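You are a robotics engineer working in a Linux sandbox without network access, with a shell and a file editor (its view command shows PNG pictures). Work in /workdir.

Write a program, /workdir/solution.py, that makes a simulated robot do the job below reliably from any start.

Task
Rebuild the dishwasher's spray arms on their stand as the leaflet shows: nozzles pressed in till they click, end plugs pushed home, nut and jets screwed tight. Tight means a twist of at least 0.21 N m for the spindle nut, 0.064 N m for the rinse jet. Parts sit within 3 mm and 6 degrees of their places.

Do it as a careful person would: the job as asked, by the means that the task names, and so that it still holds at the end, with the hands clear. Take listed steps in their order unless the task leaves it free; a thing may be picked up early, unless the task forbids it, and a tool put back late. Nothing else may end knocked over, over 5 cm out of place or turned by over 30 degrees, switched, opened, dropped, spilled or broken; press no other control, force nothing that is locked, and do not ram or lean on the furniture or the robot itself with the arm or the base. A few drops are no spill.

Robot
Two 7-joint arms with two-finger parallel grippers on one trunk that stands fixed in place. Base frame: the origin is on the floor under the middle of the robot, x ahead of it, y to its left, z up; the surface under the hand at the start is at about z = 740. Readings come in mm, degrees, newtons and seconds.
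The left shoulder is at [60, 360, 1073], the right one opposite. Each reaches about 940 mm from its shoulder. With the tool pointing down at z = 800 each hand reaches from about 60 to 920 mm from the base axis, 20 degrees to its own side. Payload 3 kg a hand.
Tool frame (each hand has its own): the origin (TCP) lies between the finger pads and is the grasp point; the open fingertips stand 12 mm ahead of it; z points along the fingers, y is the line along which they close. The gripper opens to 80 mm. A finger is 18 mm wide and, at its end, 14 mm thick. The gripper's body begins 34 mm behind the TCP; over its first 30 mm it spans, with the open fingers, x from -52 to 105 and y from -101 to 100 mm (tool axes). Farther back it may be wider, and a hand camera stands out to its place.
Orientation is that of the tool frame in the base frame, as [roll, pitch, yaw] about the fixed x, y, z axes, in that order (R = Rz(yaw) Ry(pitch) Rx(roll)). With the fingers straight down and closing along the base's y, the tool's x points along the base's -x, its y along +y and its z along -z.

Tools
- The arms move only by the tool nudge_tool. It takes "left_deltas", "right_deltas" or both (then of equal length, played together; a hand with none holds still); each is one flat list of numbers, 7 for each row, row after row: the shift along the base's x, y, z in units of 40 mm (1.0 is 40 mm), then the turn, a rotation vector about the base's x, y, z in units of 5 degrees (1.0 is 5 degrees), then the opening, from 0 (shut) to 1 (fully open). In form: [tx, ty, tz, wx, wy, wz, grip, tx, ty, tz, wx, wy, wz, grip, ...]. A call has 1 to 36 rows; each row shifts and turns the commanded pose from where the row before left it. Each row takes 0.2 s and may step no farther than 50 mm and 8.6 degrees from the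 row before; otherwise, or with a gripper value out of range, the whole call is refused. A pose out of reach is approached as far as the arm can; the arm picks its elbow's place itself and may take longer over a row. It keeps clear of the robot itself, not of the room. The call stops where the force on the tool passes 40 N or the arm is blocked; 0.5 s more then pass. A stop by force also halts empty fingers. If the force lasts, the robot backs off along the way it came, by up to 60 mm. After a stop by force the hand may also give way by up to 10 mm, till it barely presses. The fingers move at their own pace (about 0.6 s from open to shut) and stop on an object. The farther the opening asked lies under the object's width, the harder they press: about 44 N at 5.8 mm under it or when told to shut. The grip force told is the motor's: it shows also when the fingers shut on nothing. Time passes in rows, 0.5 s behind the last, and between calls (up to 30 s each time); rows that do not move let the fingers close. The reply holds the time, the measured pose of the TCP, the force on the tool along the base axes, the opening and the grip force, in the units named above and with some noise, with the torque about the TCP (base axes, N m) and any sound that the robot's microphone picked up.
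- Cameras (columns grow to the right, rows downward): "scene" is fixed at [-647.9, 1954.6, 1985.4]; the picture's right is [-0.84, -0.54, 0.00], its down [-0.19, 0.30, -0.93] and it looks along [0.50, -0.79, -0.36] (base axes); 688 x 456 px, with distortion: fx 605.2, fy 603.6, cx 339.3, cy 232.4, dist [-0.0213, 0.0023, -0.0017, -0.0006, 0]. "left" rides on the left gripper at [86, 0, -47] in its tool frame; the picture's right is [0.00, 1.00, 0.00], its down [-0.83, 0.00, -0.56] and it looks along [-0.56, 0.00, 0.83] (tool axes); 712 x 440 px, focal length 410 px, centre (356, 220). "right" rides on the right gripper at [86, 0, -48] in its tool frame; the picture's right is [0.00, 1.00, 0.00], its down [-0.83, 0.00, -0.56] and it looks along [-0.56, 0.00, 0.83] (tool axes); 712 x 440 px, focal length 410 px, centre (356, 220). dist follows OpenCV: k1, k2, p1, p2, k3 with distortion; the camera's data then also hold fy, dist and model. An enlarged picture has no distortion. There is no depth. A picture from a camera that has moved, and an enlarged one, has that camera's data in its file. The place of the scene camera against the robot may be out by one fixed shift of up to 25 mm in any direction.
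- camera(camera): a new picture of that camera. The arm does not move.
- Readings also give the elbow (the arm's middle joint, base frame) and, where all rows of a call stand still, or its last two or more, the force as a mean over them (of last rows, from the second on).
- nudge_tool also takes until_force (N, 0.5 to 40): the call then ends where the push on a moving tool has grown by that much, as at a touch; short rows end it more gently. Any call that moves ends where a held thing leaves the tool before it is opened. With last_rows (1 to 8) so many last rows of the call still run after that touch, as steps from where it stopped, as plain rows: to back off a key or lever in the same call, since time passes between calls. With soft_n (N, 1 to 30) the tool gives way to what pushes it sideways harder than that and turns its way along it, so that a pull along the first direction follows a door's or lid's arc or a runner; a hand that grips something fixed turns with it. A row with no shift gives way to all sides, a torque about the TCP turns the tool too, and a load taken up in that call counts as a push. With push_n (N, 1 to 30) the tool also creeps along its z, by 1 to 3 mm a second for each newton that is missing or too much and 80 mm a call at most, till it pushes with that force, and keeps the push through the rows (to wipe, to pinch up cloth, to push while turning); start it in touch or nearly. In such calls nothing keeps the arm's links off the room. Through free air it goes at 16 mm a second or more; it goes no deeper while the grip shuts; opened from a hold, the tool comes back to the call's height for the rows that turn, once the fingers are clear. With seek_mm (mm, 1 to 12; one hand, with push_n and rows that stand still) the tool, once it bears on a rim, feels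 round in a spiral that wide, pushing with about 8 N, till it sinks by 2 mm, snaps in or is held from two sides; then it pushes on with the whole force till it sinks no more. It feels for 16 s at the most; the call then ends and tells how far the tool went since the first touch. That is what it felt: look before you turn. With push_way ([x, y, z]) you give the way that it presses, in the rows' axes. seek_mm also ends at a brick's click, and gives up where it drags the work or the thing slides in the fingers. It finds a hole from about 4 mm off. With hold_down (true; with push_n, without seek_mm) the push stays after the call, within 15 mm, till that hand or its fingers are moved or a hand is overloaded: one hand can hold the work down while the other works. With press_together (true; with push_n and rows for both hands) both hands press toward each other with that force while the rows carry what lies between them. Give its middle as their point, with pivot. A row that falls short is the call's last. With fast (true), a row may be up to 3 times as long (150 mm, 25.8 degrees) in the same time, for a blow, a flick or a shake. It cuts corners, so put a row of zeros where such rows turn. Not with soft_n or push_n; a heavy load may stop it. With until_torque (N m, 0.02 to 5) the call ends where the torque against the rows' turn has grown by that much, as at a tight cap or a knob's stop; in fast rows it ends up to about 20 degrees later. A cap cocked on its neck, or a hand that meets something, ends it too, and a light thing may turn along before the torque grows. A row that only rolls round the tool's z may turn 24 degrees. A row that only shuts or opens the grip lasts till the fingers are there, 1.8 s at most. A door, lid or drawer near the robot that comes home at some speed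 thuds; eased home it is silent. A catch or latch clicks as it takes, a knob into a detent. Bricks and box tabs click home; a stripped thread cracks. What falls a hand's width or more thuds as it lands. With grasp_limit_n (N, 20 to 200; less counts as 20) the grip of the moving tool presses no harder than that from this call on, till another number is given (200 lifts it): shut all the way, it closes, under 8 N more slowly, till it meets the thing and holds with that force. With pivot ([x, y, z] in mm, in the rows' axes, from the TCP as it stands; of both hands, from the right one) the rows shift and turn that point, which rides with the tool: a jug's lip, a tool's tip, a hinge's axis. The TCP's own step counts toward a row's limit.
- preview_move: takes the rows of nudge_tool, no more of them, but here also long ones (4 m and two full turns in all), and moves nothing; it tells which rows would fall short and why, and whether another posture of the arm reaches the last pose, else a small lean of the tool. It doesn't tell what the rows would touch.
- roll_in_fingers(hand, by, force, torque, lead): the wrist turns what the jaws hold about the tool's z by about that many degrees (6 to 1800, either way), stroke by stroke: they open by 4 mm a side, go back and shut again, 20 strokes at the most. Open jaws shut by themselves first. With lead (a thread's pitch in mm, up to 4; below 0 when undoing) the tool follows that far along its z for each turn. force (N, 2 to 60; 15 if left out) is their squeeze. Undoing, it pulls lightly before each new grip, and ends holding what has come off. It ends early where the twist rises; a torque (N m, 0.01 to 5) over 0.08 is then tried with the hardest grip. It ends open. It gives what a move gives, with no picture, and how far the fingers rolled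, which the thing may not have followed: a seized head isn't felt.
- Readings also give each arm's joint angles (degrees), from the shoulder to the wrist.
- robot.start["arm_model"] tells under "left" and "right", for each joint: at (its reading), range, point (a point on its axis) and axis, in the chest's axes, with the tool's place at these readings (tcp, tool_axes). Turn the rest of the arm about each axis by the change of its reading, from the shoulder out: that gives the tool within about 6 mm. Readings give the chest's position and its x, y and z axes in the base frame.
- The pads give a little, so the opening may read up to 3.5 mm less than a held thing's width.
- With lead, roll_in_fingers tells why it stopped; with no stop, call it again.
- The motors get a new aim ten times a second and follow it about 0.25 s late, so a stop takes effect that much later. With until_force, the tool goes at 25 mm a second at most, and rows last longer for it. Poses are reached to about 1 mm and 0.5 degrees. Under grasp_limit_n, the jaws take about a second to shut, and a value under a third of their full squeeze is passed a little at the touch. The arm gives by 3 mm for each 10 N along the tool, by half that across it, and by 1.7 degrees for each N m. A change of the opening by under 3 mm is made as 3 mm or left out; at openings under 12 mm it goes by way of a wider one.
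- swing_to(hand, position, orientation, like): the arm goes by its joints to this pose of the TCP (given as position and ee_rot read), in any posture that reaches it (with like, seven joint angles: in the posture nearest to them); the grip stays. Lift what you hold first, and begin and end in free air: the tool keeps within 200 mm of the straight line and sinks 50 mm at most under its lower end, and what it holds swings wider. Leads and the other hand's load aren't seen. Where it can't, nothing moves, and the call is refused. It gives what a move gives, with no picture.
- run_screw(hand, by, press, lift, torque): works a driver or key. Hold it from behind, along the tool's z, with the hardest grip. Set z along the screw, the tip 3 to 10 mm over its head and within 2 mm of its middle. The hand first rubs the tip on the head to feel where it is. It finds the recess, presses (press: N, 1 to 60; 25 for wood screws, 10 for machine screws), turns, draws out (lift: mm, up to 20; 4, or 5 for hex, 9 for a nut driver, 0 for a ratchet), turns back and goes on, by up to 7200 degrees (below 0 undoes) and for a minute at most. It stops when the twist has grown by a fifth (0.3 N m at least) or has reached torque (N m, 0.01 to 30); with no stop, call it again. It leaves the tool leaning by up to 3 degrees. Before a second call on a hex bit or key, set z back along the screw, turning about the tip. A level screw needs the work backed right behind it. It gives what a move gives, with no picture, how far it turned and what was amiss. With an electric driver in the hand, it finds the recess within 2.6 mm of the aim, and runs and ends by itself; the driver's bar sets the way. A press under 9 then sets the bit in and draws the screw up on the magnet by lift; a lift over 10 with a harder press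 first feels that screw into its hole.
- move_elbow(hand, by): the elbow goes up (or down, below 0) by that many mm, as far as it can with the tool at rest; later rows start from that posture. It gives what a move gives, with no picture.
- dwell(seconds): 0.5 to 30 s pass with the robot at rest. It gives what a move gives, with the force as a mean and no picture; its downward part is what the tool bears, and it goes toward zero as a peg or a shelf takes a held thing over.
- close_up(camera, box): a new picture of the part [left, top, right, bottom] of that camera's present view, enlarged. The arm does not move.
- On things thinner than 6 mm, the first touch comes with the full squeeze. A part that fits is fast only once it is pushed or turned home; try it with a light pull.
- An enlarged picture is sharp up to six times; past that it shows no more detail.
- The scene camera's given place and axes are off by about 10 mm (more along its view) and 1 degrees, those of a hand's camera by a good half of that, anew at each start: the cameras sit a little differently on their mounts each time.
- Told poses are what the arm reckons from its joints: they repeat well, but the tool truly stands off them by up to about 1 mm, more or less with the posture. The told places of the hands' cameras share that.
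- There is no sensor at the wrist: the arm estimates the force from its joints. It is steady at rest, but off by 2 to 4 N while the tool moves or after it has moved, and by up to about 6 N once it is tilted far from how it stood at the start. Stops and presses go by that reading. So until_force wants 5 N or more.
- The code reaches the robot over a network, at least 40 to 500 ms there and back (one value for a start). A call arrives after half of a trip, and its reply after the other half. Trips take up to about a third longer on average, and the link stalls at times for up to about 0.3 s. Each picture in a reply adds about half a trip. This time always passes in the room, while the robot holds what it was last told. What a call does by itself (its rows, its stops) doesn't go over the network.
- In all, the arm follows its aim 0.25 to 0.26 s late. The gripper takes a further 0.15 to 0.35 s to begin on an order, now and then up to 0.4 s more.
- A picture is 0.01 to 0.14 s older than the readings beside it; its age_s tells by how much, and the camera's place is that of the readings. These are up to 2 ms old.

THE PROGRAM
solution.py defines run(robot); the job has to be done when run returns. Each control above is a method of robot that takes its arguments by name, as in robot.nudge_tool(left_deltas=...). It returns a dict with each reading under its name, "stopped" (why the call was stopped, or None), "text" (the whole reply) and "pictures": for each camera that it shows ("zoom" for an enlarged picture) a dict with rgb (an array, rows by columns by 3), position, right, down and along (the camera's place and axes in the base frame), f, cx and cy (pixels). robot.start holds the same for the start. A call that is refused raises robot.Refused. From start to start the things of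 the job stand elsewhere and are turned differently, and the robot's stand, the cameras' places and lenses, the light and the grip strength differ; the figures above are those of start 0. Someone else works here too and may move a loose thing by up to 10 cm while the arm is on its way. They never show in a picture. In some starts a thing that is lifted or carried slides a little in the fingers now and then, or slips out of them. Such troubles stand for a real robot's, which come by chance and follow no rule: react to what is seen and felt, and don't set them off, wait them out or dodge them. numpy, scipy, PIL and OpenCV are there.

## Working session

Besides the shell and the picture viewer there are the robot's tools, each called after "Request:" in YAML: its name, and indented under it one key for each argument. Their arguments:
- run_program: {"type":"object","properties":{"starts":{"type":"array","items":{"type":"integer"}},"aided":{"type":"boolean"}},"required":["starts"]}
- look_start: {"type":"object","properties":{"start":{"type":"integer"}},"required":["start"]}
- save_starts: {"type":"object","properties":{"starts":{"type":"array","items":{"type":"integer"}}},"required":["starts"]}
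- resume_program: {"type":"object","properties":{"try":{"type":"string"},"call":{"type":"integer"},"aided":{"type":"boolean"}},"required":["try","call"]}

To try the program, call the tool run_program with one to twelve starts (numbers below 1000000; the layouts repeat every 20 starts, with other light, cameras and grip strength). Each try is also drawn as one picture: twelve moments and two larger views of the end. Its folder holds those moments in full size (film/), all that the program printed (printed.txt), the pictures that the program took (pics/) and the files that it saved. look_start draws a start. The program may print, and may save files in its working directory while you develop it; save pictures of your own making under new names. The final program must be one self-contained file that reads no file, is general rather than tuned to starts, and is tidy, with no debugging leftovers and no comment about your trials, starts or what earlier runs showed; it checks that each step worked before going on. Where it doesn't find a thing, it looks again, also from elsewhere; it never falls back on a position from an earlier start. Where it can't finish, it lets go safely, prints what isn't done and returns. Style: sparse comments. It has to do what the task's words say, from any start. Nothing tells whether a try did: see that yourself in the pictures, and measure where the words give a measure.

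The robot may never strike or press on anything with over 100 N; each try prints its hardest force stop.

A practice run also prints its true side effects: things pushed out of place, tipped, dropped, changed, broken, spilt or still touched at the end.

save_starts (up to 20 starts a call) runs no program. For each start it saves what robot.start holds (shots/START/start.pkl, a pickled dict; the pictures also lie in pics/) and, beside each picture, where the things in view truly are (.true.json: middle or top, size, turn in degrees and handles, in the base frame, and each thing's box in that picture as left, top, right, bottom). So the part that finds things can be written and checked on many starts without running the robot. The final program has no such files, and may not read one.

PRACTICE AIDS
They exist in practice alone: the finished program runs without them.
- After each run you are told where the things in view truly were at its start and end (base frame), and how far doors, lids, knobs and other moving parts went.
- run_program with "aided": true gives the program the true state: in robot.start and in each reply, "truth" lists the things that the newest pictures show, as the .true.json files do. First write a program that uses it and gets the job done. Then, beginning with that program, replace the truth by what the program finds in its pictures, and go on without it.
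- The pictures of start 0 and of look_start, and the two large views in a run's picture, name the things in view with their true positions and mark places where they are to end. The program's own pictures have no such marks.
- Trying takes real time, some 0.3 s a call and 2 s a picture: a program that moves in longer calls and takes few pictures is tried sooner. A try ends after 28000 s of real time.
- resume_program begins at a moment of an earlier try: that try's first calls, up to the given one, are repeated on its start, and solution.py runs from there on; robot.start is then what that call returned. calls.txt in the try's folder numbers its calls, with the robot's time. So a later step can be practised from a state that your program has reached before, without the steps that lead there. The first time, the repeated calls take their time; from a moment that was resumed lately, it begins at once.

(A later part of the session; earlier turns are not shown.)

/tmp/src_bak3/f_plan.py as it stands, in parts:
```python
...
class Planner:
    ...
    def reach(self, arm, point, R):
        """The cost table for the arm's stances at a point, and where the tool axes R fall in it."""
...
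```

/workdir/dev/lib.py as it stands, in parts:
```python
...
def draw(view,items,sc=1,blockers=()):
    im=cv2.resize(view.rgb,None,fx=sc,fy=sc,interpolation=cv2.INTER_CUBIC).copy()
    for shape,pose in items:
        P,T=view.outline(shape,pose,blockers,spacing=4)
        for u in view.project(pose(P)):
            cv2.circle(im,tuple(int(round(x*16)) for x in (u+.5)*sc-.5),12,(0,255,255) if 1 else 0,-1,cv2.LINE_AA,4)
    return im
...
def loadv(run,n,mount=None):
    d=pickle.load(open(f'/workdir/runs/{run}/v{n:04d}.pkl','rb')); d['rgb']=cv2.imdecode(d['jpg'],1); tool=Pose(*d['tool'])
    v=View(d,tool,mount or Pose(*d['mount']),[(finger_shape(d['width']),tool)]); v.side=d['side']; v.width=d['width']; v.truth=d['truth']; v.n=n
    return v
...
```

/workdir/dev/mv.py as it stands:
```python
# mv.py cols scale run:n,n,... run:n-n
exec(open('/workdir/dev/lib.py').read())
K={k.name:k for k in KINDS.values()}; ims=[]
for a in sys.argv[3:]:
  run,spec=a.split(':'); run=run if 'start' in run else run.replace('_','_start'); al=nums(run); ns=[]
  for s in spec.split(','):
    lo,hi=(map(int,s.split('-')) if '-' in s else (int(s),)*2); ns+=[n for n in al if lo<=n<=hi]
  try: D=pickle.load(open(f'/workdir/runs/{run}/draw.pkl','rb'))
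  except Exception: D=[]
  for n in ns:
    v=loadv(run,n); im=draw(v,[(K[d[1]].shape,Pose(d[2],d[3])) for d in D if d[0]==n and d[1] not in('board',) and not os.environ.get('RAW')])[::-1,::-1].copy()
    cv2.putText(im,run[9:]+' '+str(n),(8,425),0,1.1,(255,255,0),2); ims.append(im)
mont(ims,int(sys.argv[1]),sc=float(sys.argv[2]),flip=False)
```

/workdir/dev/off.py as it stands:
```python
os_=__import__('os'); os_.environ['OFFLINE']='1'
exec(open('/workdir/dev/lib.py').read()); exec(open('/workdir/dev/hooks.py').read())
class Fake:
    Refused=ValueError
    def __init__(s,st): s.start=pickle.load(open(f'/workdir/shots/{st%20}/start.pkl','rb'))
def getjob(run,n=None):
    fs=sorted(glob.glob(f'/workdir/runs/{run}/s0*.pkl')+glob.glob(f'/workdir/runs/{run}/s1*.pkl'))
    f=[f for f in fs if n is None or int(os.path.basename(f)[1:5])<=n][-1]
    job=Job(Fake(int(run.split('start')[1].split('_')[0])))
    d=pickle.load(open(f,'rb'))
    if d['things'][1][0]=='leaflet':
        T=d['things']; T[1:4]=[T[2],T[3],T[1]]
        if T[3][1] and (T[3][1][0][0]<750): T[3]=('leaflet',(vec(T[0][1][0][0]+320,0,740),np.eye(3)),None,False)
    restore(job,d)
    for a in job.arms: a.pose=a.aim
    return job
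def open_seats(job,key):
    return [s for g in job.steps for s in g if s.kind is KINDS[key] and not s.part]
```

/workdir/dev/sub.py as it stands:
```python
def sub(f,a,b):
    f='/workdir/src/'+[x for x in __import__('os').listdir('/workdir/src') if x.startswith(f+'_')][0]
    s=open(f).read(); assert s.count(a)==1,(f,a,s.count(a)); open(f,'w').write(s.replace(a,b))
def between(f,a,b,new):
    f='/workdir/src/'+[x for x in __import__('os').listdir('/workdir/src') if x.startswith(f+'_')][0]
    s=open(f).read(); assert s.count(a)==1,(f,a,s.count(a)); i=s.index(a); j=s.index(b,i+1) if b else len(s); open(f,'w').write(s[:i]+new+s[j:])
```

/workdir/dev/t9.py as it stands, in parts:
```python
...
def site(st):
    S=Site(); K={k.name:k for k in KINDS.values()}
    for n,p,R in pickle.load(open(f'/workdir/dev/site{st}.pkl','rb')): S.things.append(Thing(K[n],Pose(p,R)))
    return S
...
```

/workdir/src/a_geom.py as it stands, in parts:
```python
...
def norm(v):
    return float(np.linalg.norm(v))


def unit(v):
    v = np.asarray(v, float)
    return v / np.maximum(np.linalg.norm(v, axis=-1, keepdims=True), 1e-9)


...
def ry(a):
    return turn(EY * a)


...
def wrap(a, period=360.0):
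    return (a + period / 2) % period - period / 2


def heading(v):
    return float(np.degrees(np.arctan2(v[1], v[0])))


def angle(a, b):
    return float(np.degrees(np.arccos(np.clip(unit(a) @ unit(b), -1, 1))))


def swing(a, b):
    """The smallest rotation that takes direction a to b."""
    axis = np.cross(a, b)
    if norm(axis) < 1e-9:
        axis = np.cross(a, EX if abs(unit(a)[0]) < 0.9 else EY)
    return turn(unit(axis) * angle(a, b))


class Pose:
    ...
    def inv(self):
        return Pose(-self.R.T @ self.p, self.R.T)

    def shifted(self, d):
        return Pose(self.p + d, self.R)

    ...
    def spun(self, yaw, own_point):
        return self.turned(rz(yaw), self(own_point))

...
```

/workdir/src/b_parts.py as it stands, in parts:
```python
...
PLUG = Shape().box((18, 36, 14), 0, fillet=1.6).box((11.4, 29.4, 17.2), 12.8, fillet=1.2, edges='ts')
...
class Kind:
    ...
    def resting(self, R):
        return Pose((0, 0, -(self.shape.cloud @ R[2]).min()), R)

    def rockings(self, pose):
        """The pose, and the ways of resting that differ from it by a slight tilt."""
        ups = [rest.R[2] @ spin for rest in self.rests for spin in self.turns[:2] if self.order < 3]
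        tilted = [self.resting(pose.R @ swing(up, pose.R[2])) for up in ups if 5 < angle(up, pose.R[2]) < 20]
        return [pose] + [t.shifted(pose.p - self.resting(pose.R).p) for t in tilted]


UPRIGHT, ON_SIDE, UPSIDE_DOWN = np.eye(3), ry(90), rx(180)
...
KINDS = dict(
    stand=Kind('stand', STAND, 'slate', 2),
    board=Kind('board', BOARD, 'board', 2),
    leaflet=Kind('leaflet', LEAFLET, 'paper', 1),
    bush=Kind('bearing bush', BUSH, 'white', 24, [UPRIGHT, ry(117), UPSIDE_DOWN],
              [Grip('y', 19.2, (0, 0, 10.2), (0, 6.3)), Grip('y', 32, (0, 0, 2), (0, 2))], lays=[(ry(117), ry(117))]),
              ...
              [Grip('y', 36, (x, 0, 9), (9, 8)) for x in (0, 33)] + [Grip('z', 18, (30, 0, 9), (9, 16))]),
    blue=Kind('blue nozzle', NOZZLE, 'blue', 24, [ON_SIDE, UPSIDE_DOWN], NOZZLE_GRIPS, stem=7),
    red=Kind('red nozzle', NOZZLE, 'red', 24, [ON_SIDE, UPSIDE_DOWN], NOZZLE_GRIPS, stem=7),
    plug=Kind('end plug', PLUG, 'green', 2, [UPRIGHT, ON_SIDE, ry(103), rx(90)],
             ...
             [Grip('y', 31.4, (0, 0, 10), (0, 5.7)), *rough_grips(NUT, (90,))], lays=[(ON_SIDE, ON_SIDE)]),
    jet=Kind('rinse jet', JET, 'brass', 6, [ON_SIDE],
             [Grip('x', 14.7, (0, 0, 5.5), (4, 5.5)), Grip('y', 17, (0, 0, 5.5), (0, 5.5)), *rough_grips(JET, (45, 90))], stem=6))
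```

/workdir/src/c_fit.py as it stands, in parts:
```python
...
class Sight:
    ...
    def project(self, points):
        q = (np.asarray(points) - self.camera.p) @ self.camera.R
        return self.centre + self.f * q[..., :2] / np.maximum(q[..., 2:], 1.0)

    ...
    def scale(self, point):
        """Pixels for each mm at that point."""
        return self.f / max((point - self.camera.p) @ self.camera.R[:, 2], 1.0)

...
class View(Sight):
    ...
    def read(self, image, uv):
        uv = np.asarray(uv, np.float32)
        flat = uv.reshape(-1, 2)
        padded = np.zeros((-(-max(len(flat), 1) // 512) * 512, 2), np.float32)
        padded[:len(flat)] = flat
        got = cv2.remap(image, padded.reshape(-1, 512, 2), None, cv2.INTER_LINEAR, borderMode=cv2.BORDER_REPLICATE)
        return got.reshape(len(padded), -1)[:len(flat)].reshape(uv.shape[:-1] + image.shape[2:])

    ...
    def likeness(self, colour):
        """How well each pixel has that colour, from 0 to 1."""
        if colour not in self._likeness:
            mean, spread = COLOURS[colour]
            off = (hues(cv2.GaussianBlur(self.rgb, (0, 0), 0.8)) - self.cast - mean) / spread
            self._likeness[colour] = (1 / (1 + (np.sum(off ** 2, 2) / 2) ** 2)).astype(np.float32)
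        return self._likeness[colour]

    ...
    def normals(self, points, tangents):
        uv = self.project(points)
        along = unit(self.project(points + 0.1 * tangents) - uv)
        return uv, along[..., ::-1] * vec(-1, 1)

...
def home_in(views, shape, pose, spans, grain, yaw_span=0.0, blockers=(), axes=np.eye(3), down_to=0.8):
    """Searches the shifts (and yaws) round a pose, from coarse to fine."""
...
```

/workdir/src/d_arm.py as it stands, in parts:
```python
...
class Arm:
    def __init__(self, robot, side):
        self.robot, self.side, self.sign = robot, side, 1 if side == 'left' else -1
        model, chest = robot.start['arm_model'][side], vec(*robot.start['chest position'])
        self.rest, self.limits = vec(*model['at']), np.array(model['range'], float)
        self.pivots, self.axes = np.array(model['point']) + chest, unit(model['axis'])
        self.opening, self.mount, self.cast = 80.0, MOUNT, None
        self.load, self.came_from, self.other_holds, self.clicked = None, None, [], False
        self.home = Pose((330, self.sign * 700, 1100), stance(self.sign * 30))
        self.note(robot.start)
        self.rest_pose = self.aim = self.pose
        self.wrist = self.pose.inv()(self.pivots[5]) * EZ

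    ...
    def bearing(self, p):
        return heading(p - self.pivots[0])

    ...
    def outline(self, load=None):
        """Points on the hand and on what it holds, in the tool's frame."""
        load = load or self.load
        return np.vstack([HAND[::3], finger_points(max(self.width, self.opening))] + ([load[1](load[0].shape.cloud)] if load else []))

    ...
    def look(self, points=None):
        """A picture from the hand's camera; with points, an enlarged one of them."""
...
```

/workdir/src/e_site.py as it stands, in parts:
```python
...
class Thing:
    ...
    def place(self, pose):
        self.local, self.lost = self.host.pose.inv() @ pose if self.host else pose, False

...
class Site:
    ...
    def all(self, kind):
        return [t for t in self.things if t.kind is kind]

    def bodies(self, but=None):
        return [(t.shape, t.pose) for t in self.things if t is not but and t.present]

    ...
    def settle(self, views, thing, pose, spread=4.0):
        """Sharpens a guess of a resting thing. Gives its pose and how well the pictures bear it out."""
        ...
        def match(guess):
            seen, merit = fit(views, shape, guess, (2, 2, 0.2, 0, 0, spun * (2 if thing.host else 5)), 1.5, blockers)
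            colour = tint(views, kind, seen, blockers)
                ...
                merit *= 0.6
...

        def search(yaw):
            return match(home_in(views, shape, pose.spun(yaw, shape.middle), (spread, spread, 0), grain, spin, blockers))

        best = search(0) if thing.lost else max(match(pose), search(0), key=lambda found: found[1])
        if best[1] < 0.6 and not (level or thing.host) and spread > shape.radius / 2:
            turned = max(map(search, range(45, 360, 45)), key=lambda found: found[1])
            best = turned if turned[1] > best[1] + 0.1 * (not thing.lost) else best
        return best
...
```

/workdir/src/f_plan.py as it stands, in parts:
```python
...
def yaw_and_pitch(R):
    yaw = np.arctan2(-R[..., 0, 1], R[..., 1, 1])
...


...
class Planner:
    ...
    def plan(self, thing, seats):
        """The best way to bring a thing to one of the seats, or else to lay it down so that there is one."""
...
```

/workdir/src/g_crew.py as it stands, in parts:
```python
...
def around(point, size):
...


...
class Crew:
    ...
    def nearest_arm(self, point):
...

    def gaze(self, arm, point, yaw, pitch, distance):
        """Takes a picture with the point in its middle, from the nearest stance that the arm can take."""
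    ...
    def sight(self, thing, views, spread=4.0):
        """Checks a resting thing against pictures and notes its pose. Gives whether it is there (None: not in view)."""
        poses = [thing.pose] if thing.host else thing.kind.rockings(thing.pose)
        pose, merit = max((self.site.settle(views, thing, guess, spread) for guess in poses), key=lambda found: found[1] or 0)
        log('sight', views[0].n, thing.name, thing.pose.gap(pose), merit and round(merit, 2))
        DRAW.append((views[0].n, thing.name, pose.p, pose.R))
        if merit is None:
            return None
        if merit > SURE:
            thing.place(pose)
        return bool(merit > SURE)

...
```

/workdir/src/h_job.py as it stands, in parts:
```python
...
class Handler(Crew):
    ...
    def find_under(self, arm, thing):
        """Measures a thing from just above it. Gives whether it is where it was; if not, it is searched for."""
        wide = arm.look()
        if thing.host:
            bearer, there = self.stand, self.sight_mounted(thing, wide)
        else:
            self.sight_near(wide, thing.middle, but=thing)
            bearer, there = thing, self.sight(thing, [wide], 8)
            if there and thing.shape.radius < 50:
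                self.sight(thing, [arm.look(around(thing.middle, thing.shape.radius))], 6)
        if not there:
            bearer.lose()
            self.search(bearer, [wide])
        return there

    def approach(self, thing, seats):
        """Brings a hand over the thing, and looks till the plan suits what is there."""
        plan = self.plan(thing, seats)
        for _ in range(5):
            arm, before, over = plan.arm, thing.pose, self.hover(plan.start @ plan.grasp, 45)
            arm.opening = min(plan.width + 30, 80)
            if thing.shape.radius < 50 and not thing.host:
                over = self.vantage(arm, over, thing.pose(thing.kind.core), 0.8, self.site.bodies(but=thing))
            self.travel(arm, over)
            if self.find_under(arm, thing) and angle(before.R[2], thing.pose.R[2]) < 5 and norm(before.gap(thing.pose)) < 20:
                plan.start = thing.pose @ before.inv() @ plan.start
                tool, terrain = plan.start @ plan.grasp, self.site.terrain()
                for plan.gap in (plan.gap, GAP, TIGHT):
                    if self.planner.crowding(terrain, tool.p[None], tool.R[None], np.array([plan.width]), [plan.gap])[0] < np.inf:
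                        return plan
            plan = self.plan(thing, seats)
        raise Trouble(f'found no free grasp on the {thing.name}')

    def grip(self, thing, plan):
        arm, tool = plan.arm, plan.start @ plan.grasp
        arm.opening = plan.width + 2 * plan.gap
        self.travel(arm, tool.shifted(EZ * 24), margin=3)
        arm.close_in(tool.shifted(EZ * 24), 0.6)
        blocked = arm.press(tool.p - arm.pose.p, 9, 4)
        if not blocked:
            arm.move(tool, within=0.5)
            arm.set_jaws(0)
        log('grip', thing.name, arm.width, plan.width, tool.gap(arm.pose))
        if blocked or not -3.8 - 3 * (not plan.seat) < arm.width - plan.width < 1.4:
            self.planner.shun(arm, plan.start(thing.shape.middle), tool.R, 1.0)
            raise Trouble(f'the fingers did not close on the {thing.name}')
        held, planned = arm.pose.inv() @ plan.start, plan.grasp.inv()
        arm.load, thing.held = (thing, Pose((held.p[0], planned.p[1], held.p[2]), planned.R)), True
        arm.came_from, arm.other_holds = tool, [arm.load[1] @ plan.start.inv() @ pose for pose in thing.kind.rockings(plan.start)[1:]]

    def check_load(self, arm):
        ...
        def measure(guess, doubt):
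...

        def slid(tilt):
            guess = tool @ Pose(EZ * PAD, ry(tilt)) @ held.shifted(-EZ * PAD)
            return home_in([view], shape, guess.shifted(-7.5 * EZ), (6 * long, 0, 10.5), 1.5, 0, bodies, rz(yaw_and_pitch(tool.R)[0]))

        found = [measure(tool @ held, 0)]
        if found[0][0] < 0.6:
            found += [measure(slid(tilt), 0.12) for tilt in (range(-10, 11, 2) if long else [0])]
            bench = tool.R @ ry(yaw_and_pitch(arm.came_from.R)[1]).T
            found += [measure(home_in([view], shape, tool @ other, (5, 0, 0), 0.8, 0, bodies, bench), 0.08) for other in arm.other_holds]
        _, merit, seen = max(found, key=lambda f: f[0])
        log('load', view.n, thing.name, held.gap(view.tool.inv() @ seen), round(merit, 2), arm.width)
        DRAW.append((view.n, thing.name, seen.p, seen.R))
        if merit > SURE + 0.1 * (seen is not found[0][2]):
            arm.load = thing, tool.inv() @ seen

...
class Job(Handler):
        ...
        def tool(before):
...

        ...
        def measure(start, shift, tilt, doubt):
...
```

```bash
cd /workdir; python3 dev/mv.py 4 0.55 035_23:354,355,370,372 032_51:393,394,407,409 032_49:399,400,413,415; python3 - <<'E'
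exec(open('/workdir/dev/off.py').read())
for run,ns in (('035_start23',(354,355,368,370,372)),('032_start51',(393,394,405,407,409)),('032_start49',(399,400,411,413,415))):
    for n in ns:
        v=loadv(run,n); t=min((t for t in v.truth if 'plug' in t['name']),key=lambda t:norm(t['centre']-v.tool.p))
        print(run,n,t['centre'],t['yaw'],t['tilt'],v.tool.p,np.round(yaw_and_pitch(v.tool.R)))
E
```

```text
035_start23 354 [657.0, 20.0, 749.0] -121.0 167 [646.6   2.  800.4] [60.  0.]
035_start23 355 [657.0, 20.0, 749.0] -121.0 167 [646.6   2.  800.4] [60.  0.]
035_start23 368 [507.0, 221.0, 870.0] 81.0 167 [509.2 233.9 876.4] [-99.   0.]
035_start23 370 [507.0, 221.0, 824.0] 81.0 167 [508.2 233.9 830. ] [-99.   0.]
035_start23 372 [507.0, 221.0, 824.0] 81.0 167 [508.2 233.9 830. ] [-99.   0.]
032_start51 393 [691.0, 426.0, 769.0] -93.0 180 [690.  407.7 819.7] [90.  0.]
032_start51 394 [691.0, 426.0, 769.0] -93.0 180 [690.  407.7 819.7] [90.  0.]
032_start51 405 [451.0, -97.0, 871.0] -151.0 180 [ 440.3 -103.1  876.4] [29.  0.]
032_start51 407 [450.0, -97.0, 826.0] -151.0 180 [ 439.3 -103.   831. ] [29.  0.]
032_start51 409 [450.0, -97.0, 826.0] -151.0 180 [ 439.3 -103.   831. ] [29.  0.]
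032_start49 399 [710.0, 342.0, 769.0] -89.0 167 [709.7 324.1 824.9] [-90.   0.]
032_start49 400 [710.0, 342.0, 769.0] -89.0 167 [709.7 324.1 824.9] [-90.   0.]
032_start49 411 [682.0, 79.0, 871.0] 62.0 167 [685.4  86.7 882.2] [62. -0.]
032_start49 413 [682.0, 79.0, 825.0] 62.0 167 [685.5  87.1 836.2] [62. -0.]
032_start49 415 [682.0, 79.0, 825.0] 62.0 167 [685.5  87.1 836.2] [62. -0.]
```

View /tmp/m.png

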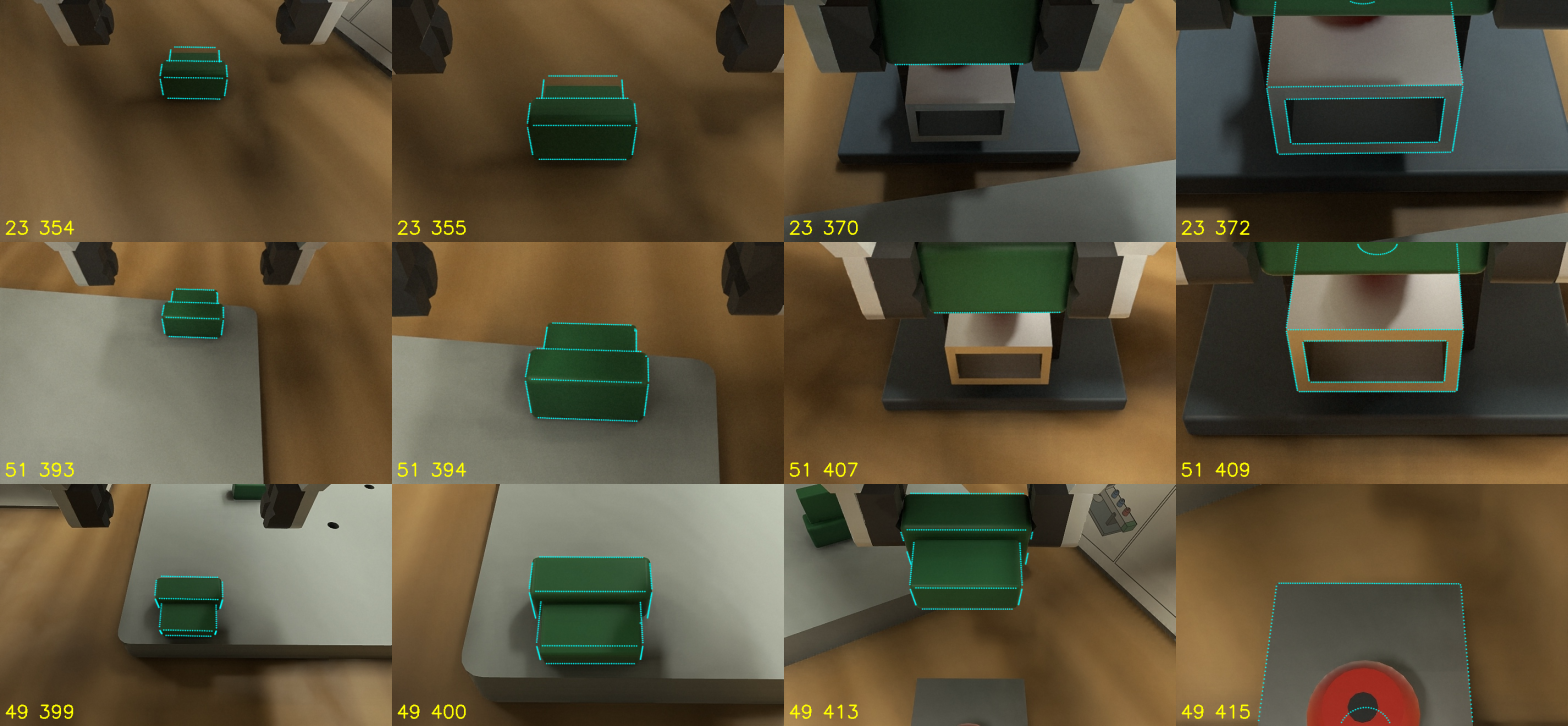

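```bash
cd /workdir; cat > dev/rock.py <<'E'
exec(open('/workdir/dev/off.py').read())
import re
log=lambda *a:None
K=KINDS['plug']
def sil(view,pose,blockers):
    # colour agreement of the silhouette
    pts,tan=view.outline(PLUG,pose,blockers); uv,n=view.normals(pose(pts),tan@pose.R.T)
    mask=np.zeros(view.rgb.shape[:2],np.uint8)
    for h in PLUG.hulls: cv2.fillConvexPoly(mask,cv2.convexHull(np.round(view.project(pose(h))).astype(np.int32)),1)
    g=view.likeness('green')>0.3
    near=cv2.dilate(mask,np.ones((int(8*view.scale(pose.p))|1,)*2))>0
    return (g&(mask>0)).sum()/((g&near)|(mask>0)).sum()
out=[]
for run in sorted(os.listdir('/workdir/runs')):
    if run<'027' or not os.path.exists(f'/workdir/runs/{run}/draw.pkl'): continue
    L=open(f'/workdir/runs/{run}/log.txt',errors='ignore').read()
    dr=pickle.load(open(f'/workdir/runs/{run}/draw.pkl','rb'))
    for n in map(int,re.findall(r'sight (\d+) end plug',L)):
        try: v=loadv(run,n)
        except Exception: continue
        e=[d for d in dr if d[0]==n and d[1]=='end plug']
        if v.f<411 or not e: continue
        pose=Pose(e[-1][2],e[-1][3])
        t=min((t for t in v.truth if 'plug' in t['name']),key=lambda t:norm(t['centre']-pose(PLUG.middle)),default=None)
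        if not t or abs(pose.R[2,2])>0.5 or norm(t['centre']-pose(PLUG.middle))>8: continue
        job=getjob(run,n); v.cast=next(a for a in job.arms if a.side==v.side).cast
        thing=min((p for p in job.site.all(K) if not p.host),key=lambda p:norm(p.middle-pose.p)); thing.place(pose)
        res={}
        for g in K.rockings(pose):
            p,m=job.site.settle([v],thing,g,6)
            res[abs(g.R[2,2])>0.1]=(m,sil(v,p,job.site.bodies(but=thing)))
        tipped=10<t['tilt']<170
        if len(res)<2: continue
        a,b=res[tipped],res[not tipped]
        print(run,n,'tipped' if tipped else 'flat  ','view',round(abs(wrap(heading(pose.R[:,2])-yaw_and_pitch(v.tool.R)[0]))),'edge %.2f %.2f'%(a[0],b[0]),'sil %.3f %.3f'%(a[1],b[1]),'E'*(a[0]<b[0]+0.03),'S'*int(a[1]<b[1]+0.01),flush=True)
E
python3 dev/rock.py 2>&1 | tee /tmp/rock.txt | awk '{print}' | tail -90
```

```text
027_start16 411 tipped view 180 edge 0.64 0.49 sil 0.919 0.935  S
027_start16 457 flat   view 1 edge 0.69 0.37 sil 0.915 0.880  
027_start18 344 flat   view 1 edge 0.51 0.42 sil 0.892 0.811  
027_start18 392 flat   view 179 edge 0.50 0.52 sil 0.904 0.883 E 
027_start18 397 flat   view 180 edge 0.51 0.58 sil 0.898 0.854 E 
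027_start20 397 flat   view 179 edge 0.68 0.54 sil 0.924 0.919  S
027_start20 444 flat   view 2 edge 0.67 0.39 sil 0.923 0.741  
027_start21 354 flat   view 2 edge 0.67 0.36 sil 0.921 0.830  
027_start21 404 tipped view 179 edge 0.51 0.49 sil 0.885 0.870 E 
027_start21 409 tipped view 180 edge 0.57 0.51 sil 0.808 0.831  S
027_start24 415 flat   view 2 edge 0.68 0.36 sil 0.932 0.879  
027_start24 467 tipped view 179 edge 0.66 0.41 sil 0.931 0.935  S
027_start24 472 tipped view 180 edge 0.74 0.42 sil 0.894 0.908  S
027_start27 424 tipped view 0 edge 0.53 0.50 sil 0.897 0.847 E 
027_start27 429 tipped view 0 edge 0.45 0.38 sil 0.911 0.896  
027_start3 351 flat   view 178 edge 0.58 0.54 sil 0.903 0.886  
027_start3 405 flat   view 0 edge 0.62 0.36 sil 0.909 0.818  
027_start6 336 tipped view 180 edge 0.53 0.49 sil 0.921 0.923  S
027_start6 341 tipped view 179 edge 0.64 0.56 sil 0.922 0.944  S
027_start6 392 tipped view 180 edge 0.65 0.51 sil 0.926 0.939  S
027_start6 397 tipped view 180 edge 0.70 0.46 sil 0.925 0.924  S
032_start19 467 flat   view 180 edge 0.51 0.46 sil 0.903 0.885  
032_start19 511 flat   view 3 edge 0.52 0.34 sil 0.915 0.783  
032_start22 379 flat   view 1 edge 0.52 0.39 sil 0.917 0.882  
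032_start22 431 tipped view 180 edge 0.45 0.32 sil 0.769 0.710  
032_start22 436 tipped view 179 edge 0.54 0.41 sil 0.756 0.651  
032_start22 456 flat   view 179 edge 0.56 0.44 sil 0.889 0.850  
032_start27 402 tipped view 178 edge 0.55 0.49 sil 0.915 0.926  S
032_start27 407 tipped view 179 edge 0.60 0.50 sil 0.896 0.927  S
032_start27 457 tipped view 0 edge 0.58 0.49 sil 0.868 0.810  
032_start27 462 tipped view 0 edge 0.65 0.44 sil 0.903 0.860  
032_start30 468 flat   view 0 edge 0.54 0.33 sil 0.893 0.825  
032_start30 516 flat   view 2 edge 0.51 0.38 sil 0.909 0.834  
032_start30 547 flat   view 0 edge 0.64 0.41 sil 0.923 0.887  
032_start40 388 tipped view 180 edge 0.64 0.49 sil 0.923 0.925  S
032_start40 393 tipped view 180 edge 0.70 0.45 sil 0.912 0.947  S
032_start40 440 flat   view 4 edge 0.68 0.41 sil 0.927 0.831  
032_start41 370 flat   view 1 edge 0.67 0.33 sil 0.917 0.867  
032_start41 422 flat   view 179 edge 0.54 0.37 sil 0.894 0.892  S
032_start48 445 tipped view 1 edge 0.60 0.41 sil 0.925 0.847  
032_start48 450 tipped view 0 edge 0.60 0.36 sil 0.935 0.895  
032_start48 491 tipped view 178 edge 0.58 0.42 sil 0.932 0.944  S
032_start48 496 tipped view 179 edge 0.68 0.41 sil 0.927 0.943  S
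032_start49 400 tipped view 180 edge 0.47 0.46 sil 0.906 0.915 E S
032_start49 455 tipped view 180 edge 0.49 0.51 sil 0.871 0.870 E S
032_start5 386 flat   view 1 edge 0.74 0.37 sil 0.920 0.868  
032_start5 439 flat   view 0 edge 0.53 0.39 sil 0.889 0.805  
032_start51 394 flat   view 3 edge 0.65 0.42 sil 0.927 0.873  
032_start51 494 tipped view 179 edge 0.74 0.45 sil 0.911 0.910  S
032_start51 499 tipped view 179 edge 0.73 0.47 sil 0.909 0.929  S
032_start51 515 tipped view 180 edge 0.60 0.53 sil 0.853 0.860  S
032_start51 520 tipped view 180 edge 0.63 0.49 sil 0.839 0.853  S
032_start51 536 flat   view 179 edge 0.63 0.48 sil 0.904 0.879  
032_start51 559 flat   view 1 edge 0.70 0.61 sil 0.964 0.930  
032_start51 592 flat   view 1 edge 0.65 0.63 sil 0.963 0.937 E 
032_start51 626 tipped view 1 edge 0.63 0.49 sil 0.916 0.905  
032_start51 631 tipped view 0 edge 0.63 0.41 sil 0.905 0.884  
032_start51 652 flat   view 1 edge 0.79 0.49 sil 0.951 0.845  
032_start51 685 flat   view 0 edge 0.61 0.60 sil 0.964 0.930 E 
032_start51 719 flat   view 1 edge 0.68 0.62 sil 0.963 0.934  
032_start51 752 tipped view 0 edge 0.63 0.51 sil 0.904 0.905  S
032_start51 757 tipped view 0 edge 0.58 0.40 sil 0.906 0.881  
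032_start51 776 flat   view 1 edge 0.64 0.56 sil 0.925 0.912  
032_start51 812 flat   view 0 edge 0.69 0.62 sil 0.964 0.919  
032_start51 852 flat   view 2 edge 0.64 0.61 sil 0.962 0.933 E 
032_start51 887 tipped view 0 edge 0.66 0.53 sil 0.919 0.930  S
032_start51 892 tipped view 0 edge 0.65 0.39 sil 0.913 0.889  
032_start51 917 tipped view 180 edge 0.47 0.51 sil 0.885 0.897 E S
032_start51 937 flat   view 179 edge 0.70 0.46 sil 0.904 0.888  
032_start51 960 flat   view 180 edge 0.67 0.45 sil 0.926 0.842  
032_start51 1002 flat   view 172 edge 0.62 0.48 sil 0.909 0.850  
032_start51 1045 tipped view 1 edge 0.56 0.53 sil 0.935 0.946 E S
032_start51 1050 tipped view 0 edge 0.52 0.41 sil 0.898 0.883  
032_start51 1068 flat   view 1 edge 0.65 0.45 sil 0.904 0.813  
032_start51 1087 tipped view 179 edge 0.58 0.47 sil 0.914 0.933  S
032_start51 1092 tipped view 180 edge 0.58 0.38 sil 0.902 0.787  
032_start51 1111 tipped view 178 edge 0.64 0.41 sil 0.816 0.717  
032_start51 1116 tipped view 180 edge 0.65 0.43 sil 0.820 0.718  
032_start52 441 flat   view 172 edge 0.59 0.47 sil 0.919 0.900  
032_start52 488 flat   view 2 edge 0.63 0.43 sil 0.917 0.789  
032_start53 400 flat   view 177 edge 0.54 0.51 sil 0.911 0.876  
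032_start53 450 flat   view 1 edge 0.56 0.36 sil 0.913 0.824  
033_start51 514 tipped view 179 edge 0.56 0.46 sil 0.915 0.931  S
033_start51 519 tipped view 179 edge 0.71 0.45 sil 0.903 0.896  S
033_start51 560 tipped view 180 edge 0.69 0.44 sil 0.925 0.946  S
Traceback (most recent call last):
  File "/workdir/dev/rock.py", line 26, in <module>
    job=getjob(run,n); v.cast=next(a for a in job.arms if a.side==v.side).cast
  File "<string>", line 8, in getjob
IndexError: list index out of range
```

```bash
cd /workdir; python3 - <<'E'
exec(open('/workdir/dev/sub.py').read())
between('b','    def rockings(self, pose):','\n\n\nUPRIGHT','''    def rockings(self, pose, reach=20):
        """The pose, and the other ways of resting that differ from it by a tilt within that reach."""
        ups = [max((rest.R[2] @ spin for spin in self.turns), key=lambda up: up @ pose.R[2]) for rest in self.rests]
        tilted = [self.resting(pose.R @ swing(up, pose.R[2])) for up in ups if 9 < angle(up, pose.R[2]) < reach]
        return [pose] + [t.shifted(pose.p - self.resting(pose.R).p) for t in tilted]''')
sub('b',"'blue', 24, [ON_SIDE, UPSIDE_DOWN]","'blue', 24, [ON_SIDE, UPSIDE_DOWN, ry(53)]")
sub('b',"'red', 24, [ON_SIDE, UPSIDE_DOWN]","'red', 24, [ON_SIDE, UPSIDE_DOWN, ry(53)]")
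sub('b',"'brass', 6, [ON_SIDE],","'brass', 6, [ON_SIDE, ry(54)],")
sub('e',"""        def search(yaw):
            return match(home_in(views, shape, pose.spun(yaw, shape.middle), (spread, spread, 0), grain, spin, blockers))

        best = search(0) if thing.lost else max(match(pose), search(0), key=lambda found: found[1])
        if best[1] < 0.6 and not (level or thing.host) and spread > shape.radius / 2:
            turned = max(map(search, range(45, 360, 45)), key=lambda found: found[1])
""","""        def search(guess):
            return match(home_in(views, shape, guess, (spread, spread, 0), grain, spin, blockers))

        best = search(pose) if thing.lost else max(match(pose), search(pose), key=lambda found: found[1])
        if best[1] < 0.6 and not (level or thing.host) and spread > shape.radius / 2:
            starts = [rest.spun(yaw, shape.middle) for rest in kind.rockings(pose, 40 * (kind.order > 2)) for yaw in range(0, 360, 45)]
            turned = max(map(search, starts[1:]), key=lambda found: found[1])
""")
sub('g',"""        pose, merit = max((self.site.settle(views, thing, guess, spread) for guess in poses), key=lambda found: found[1] or 0)
""","""        found = [self.site.settle(views, thing, guess, spread) for guess in poses]
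        # A slight tilt hardly shows from the end.
        end_on = abs(unit(views[0].camera.p - thing.middle) @ thing.pose.R[:, 1]) < 0.4
        pose, merit = max(found, key=lambda f: (f[1] or 0) + 0.15 * (end_on and f is found[0]))
        if len(found) > 1: log('   rock', end_on, [(round(f[0].R[2, 2], 2), f[1] and round(f[1], 2)) for f in found])
""")
sub('h',"""self.sight(thing, [arm.look(around(thing.middle, thing.shape.radius))], 6)""","""self.sight(thing, [arm.look(around(thing.middle, thing.shape.radius))], 7)""")
sub('h',"""        arm.came_from, arm.other_holds = tool, [arm.load[1] @ plan.start.inv() @ pose for pose in thing.kind.rockings(plan.start)[1:]]
""","""        arm.came_from = tool
""")
sub('h',"""            bench = tool.R @ ry(yaw_and_pitch(arm.came_from.R)[1]).T
            found += [measure(home_in([view], shape, tool @ other, (5, 0, 0), 0.8, 0, bodies, bench), 0.08) for other in arm.other_holds]
""","")
sub('d',"self.load, self.came_from, self.other_holds, self.clicked = None, None, [], False","self.load, self.came_from, self.clicked = None, None, False")
sub('h',"""    def approach(self, thing, seats):
""","""    def look_across(self, thing):
        \"\"\"A lying plug rests on its head or is tipped onto its tongue, which shows from the side.\"\"\"
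        arm = self.nearest_arm(thing.middle)
        arm.opening = 80.0
        self.gaze(arm, thing.middle, wrap(heading(thing.pose.R[:, 1]) - arm.bearing(thing.middle), 180), -15, 170, look=False)
        return self.find_under(arm, thing)

    def approach(self, thing, seats):
""")
E
sed -n '/^class Grasps/,/^class Seat/p' src/f_plan.py
```

```text
class Grasps:
    """Tool poses in a part's frame, with their widths and a cost for how poorly they hold."""

    def __init__(self, kind):
        p, R, width, cost = [], [], [], []
        for grip in kind.grips:
            u, v = (a.ravel() for a in np.meshgrid(*[np.linspace(-h, h, 13 if h else 1) for h in grip.half]))
            for tilt, flip in itertools.product(np.arange(0, 360, PITCH_STEP), (0, 180)):
                axes = ry(tilt) @ rz(flip)
                for side, back in itertools.product((0, -2.5, 2.5, -5, 5), np.arange(0, 10.6, 1.3)):
                    patch = (np.c_[u, 0 * u, v] @ axes)[:, ::2] + (side, back)
                    patch = patch[(np.abs(patch).max(1) < 8.2) & (np.abs(patch).sum(1) < 14)]
                    extent = norm(np.ptp(patch, axis=0)) if len(patch) else 0
                    if extent >= min(5.0, 1.6 * max(grip.half)):
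                        tool = grip.frame @ Pose(axes @ vec(-side, 0, -back - PAD), axes)
                        p.append(tool.p), R.append(tool.R), width.append(grip.width)
                        cost.append(0.2 * max(0, 13 - extent) + 0.05 * norm(patch.mean(0)) + 0.03 * abs(side)
                                    + 0.02 * norm(grip.frame.p - kind.shape.middle) + grip.cost)
        self.p, self.R, self.width, self.cost = map(np.array, (p, R, width, cost))
        self.turns = np.array(kind.turns)
        if kind.shape in THREADS:
            self.cost += 5 * ~on_axis(self.p, self.R)

    def from_above(self, pose):
        """For each turn of the part and each grasp, whether the jaws close level and point down."""
        up = pose.R[2] @ self.turns
        return (np.abs(up @ self.R[:, :, 1].T) < 0.125) & (up @ self.R[:, :, 2].T < -np.cos(np.radians(STEEPEST + 1)))


class Plan:
    """Which arm takes a thing how, and where the thing goes with that grasp."""

    def __init__(self, cost, arm=None, grasp=None, width=None, start=None, goal=None):
        self.cost, self.arm, self.grasp, self.width = cost, arm, grasp, width
        self.start, self.goal, self.gap = start, goal, GAP
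        self.seat = self.lands = None


def yaw_and_pitch(R):
    yaw = np.arctan2(-R[..., 0, 1], R[..., 1, 1])
    return np.degrees(yaw), np.degrees(np.arctan2(-R[..., 0, 2] * np.cos(yaw) - R[..., 1, 2] * np.sin(yaw), -R[..., 2, 2]))


def placed(points, p, R):
    return np.einsum('nij,kj->nki', R.astype(np.float32), points.astype(np.float32), optimize=True) + p[:, None].astype(np.float32)


class Planner:
    def __init__(self, arms, site):
        self.arms, self.site, self.tables, self.sets, self.failures = arms, site, {}, {}, []

    def grasps(self, kind):
        if kind not in self.sets:
            self.sets[kind] = Grasps(kind)
        return self.sets[kind]

    def strain(self, arm, point, R):
        """A cost for each of the tool axes R at a point: how near the arm comes to its limits, and how it has fared there."""
        key = arm.side, *np.round(point / 12)
        pitches = np.arange(-STEEPEST, STEEPEST + 1, PITCH_STEP)
        if key not in self.tables:
            stances = [stance(y, p) for y in range(0, 360, YAW_STEP) for p in pitches]
            room = arm.solve([Pose(point - 8 * S[:, 2] + 6 * EZ, S) for S in stances])[1].reshape(-1, len(pitches))
            self.tables[key] = np.where(room < 4, np.inf, 0.08 * np.maximum(0, 22 - room) + 0.002 * np.maximum(0, 60 - room))
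        yaw, pitch = yaw_and_pitch(R)
        cost = self.tables[key][np.round(yaw / YAW_STEP).astype(int) % (360 // YAW_STEP),
                                np.clip(np.round((pitch + STEEPEST) / PITCH_STEP).astype(int), 0, len(pitches) - 1)]
        for which, where, (bad_yaw, bad_pitch), penalty in self.failures:
            if which is arm and norm(where - point) < 15:
                off = np.maximum(np.abs(wrap(yaw - bad_yaw)) / YAW_STEP, np.abs(pitch - bad_pitch) / PITCH_STEP)
                cost = cost + np.where(off < 0.6, penalty, 0) + 1.5 * (off < 1.6)
        return cost

    def shun(self, arm, point, R, cost):
        """Notes a stance that didn't work, so that another is tried next."""
        self.failures.append((arm, point, yaw_and_pitch(R), cost))

    @staticmethod
    def crowding(terrain, p, R, width, gaps):
        """A cost for how near the hand comes to things, infinite where it would touch."""
        cost = np.zeros(len(p))
        tests = [(None, gap, int(gap != TIGHT), 1.0, np.inf) for gap in gaps] + [(HAND[::9], 0, 3, 2.0, np.inf), (HAND, 0, 3, 2.0, np.inf)]
        tests += [(None, gaps[-1], 2, 2.0, 0.5), (HAND, 0, 6, 5.0, 1.0), (HAND[::2], 0, 11, 9.0, 0.5)]
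        for points, gap, margin, above, penalty in tests:
            for w in np.unique(width):
                cloud, todo = finger_points(w + 2 * gap) if points is None else points, (width == w) & (cost < np.inf)
                for k in np.array_split(np.flatnonzero(todo), 1 + todo.sum() * len(cloud) // 1000000):
                    cost[k[terrain.headroom(placed(cloud, p[k], R[k]), margin) < above]] += penalty
        return cost

    def options(self, kind, poses, terrain, gaps, allowed=True, staying=False):
        """For each arm and grasp, the least cost of holding a thing in all the poses, and in which of its turns."""
        g = self.grasps(kind)
        turns, upright = g.turns, g.from_above(poses[0])
        s, k = np.nonzero(upright & allowed)
        R, point = poses[0].R @ turns[s] @ g.R[k], poses[0](kind.shape.middle)
        reach = {}
        for arm in self.arms:
            strain = np.max([self.strain(arm, pose(kind.shape.middle), R) for pose in poses], 0)
            away = np.abs(wrap(yaw_and_pitch(R)[0] - yaw_and_pitch(arm.pose.R)[0]))
            reach[arm] = strain + (0.004 if staying else 0.001) * away + 0.001 * max(0, -arm.sign * point[1])
        cost = np.where(np.min(list(reach.values()), 0) < np.inf, (yaw_and_pitch(R)[1] / 35) ** 2, np.inf)
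        for pose in poses:
            ok = cost < np.inf
            p = pose(np.einsum('nij,nj->ni', turns[s[ok]], g.p[k[ok]]))
            cost[ok] += self.crowding(terrain, p, R[ok], g.width[k[ok]], gaps)
        best = {}
        for arm in self.arms:
            table = np.full(upright.shape, np.inf)
            table[s, k] = cost + reach[arm]
            best[arm] = table.min(0), table.argmin(0)
        return best

    def pair(self, thing, picks, places, goal):
        g, plans = self.grasps(thing.kind), []
        for arm in self.arms:
            cost = g.cost + picks[arm][0] + places[arm][0]
            k = cost.argmin()
            start, end = (Pose(R=thing.kind.turns[o[arm][1][k]]) for o in (picks, places))
            plans.append(Plan(cost[k], arm, Pose(g.p[k], g.R[k]), g.width[k], thing.pose @ start, goal @ end))
        return min(plans, key=lambda plan: plan.cost)

    def room(self, thing, seat):
        """How many grasps on a part leave the hand room at its seat."""
        ends = self.options(thing.kind, seat.stations(), self.site.terrain(but=thing), [0, GAP])
        return sum(int(np.sum(cost + self.grasps(thing.kind).cost < 10)) for cost, _ in ends.values())

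    def poke(self, arm, point):
        """The best upright pose with the shut fingertips just over a point."""
        R = np.array([stance(yaw) for yaw in range(0, 360, YAW_STEP)])
        p = np.tile(point + 14.5 * EZ, (len(R), 1))
        away = np.abs(wrap(yaw_and_pitch(R)[0] - yaw_and_pitch(arm.pose.R)[0]))
        crowding = self.crowding(self.site.terrain(), p, R, np.zeros(len(R)), [0])
        k = np.argmin(self.strain(arm, point, R) + 0.004 * away + np.minimum(crowding, 20))
        return Pose(p[k], R[k])

    def spots(self, terrain, thing, count):
        """Free level places, the roomiest first. The bench is only known to go as far as the large things on it."""
        corner = vec(300, -520)
        xy = np.moveaxis(np.mgrid[corner[0]:780:5, corner[1]:520:5], 0, -1)
        large = np.vstack([pose(shape.cloud)[:, :2] for shape, pose in self.site.bodies() if shape in (BOARD, STAND)])
        bench = np.zeros(xy.shape[:2], np.uint8)
        cv2.fillConvexPoly(bench, cv2.convexHull(np.round((large - corner)[:, ::-1] / 5).astype(np.int32)), 1)
        height, score = terrain.height(xy, 3), np.zeros(xy.shape[:2])
        for floor in FLOORS[:2]:
            level = cv2.distanceTransform(bench & terrain.level_with(xy, floor), cv2.DIST_L2, 3) * 5
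            free = cv2.distanceTransform((height < floor + 1.5).astype(np.uint8), cv2.DIST_L2, 3) * 5
            score += (level > thing.shape.radius + 14) * (200 + np.minimum(free, 110) + np.minimum(level, 45))
        score -= 0.1 * np.linalg.norm(xy - thing.middle[:2], axis=-1) + 0.1 * np.abs(xy[..., 1])
        found = []
        while len(found) < count and score.max() > 0:
            i, j = np.unravel_index(score.argmax(), score.shape)
            found.append(vec(*xy[i, j], height[i, j]))
            cv2.circle(score, (int(j), int(i)), 22, 0, -1)
        return found

    def plan(self, thing, seats):
        """The best way to bring a thing to one of the seats, or else to lay it down so that there is one."""
        kind, full, clear = thing.kind, self.site.terrain(), self.site.terrain(but=thing)
        for gap in (GAP, TIGHT):
            picks = self.options(kind, [thing.pose], full, [gap], staying=True)
            takes = np.min([cost for cost, _ in picks.values()], 0) < np.inf
            plans = []
            for seat, lenient in itertools.product(seats, (False, True) if kind.shape is NOZZLE else (True,)):
                plan = self.pair(thing, picks, self.options(kind, seat.stations(lenient), clear, [0, GAP], takes), seat.pose)
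                plan.seat, plan.cost = seat, plan.cost + 1.5 * (lenient and kind.shape is NOZZLE)
                plans.append(plan)
            best = min(plans, key=lambda plan: plan.cost)
            if best.cost > 12 and takes.any() and not thing.host:
                best = min(best, self.relay(thing, seats, picks, clear), key=lambda plan: plan.cost)
            if best.cost < np.inf:
                roomy = full.headroom((best.start @ best.grasp)(finger_points(best.width + 14)), 2) > 1
                best.gap = 7.0 if roomy else gap
                return best
        raise Trouble(f'found no way to take the {thing.name}')

    def relay(self, thing, seats, picks, clear):
        kind, plans = thing.kind, []
        ends = [self.options(kind, seat.stations(), clear, [0, GAP]) for seat in seats[:2]]
        ends = {arm: (np.min([e[arm][0] for e in ends], 0), ends[0][arm][1]) for arm in self.arms}
        fits = np.min([cost for cost, _ in ends.values()], 0) < np.inf
        g, spots, as_it_is = self.grasps(kind), self.spots(clear, thing, 4), kind.resting(thing.pose.R)
        for laid, rest in kind.lays + [(as_it_is, as_it_is)]:
            if not fits.any() or laid is as_it_is and any(plan.cost < 60 for plan in plans):
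                break
            costs = g.cost + np.min([cost for cost, _ in picks.values()], 0) + np.where(g.from_above(laid).any(0), 0, np.inf)
            takes = costs <= min(np.sort(costs)[120], 99)
            period = 360 / kind.order if abs(rest.R[2, 2]) > 0.99 else 360
            tipped = abs(rest.R[2, 2] - thing.pose.R[2, 2]) > 0.3
            for spot, yaw in itertools.product(spots, np.arange(0, period, 30)) if takes.any() else ():
                # The last resort is to get the thing to a roomier place, and to plan anew from there.
                there, detour = Pose(spot, rz(yaw)), 70 + 0.05 * abs(spot[0] - 520) if norm(spot - thing.middle) > 60 else np.inf
                first = self.pair(thing, picks, self.options(kind, [there @ laid], clear, [GAP], takes), there @ laid)
                if first.cost < np.inf:
                    then = self.pair(thing, self.options(kind, [there @ rest], clear, [GAP], fits), ends, Pose())
                    first.cost += 2 + min(then.cost, 60 if tipped else detour)
                    first.lands = there @ rest
                    plans.append(first)
        return min(plans, key=lambda plan: plan.cost, default=Plan(np.inf))


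class Seat:
```

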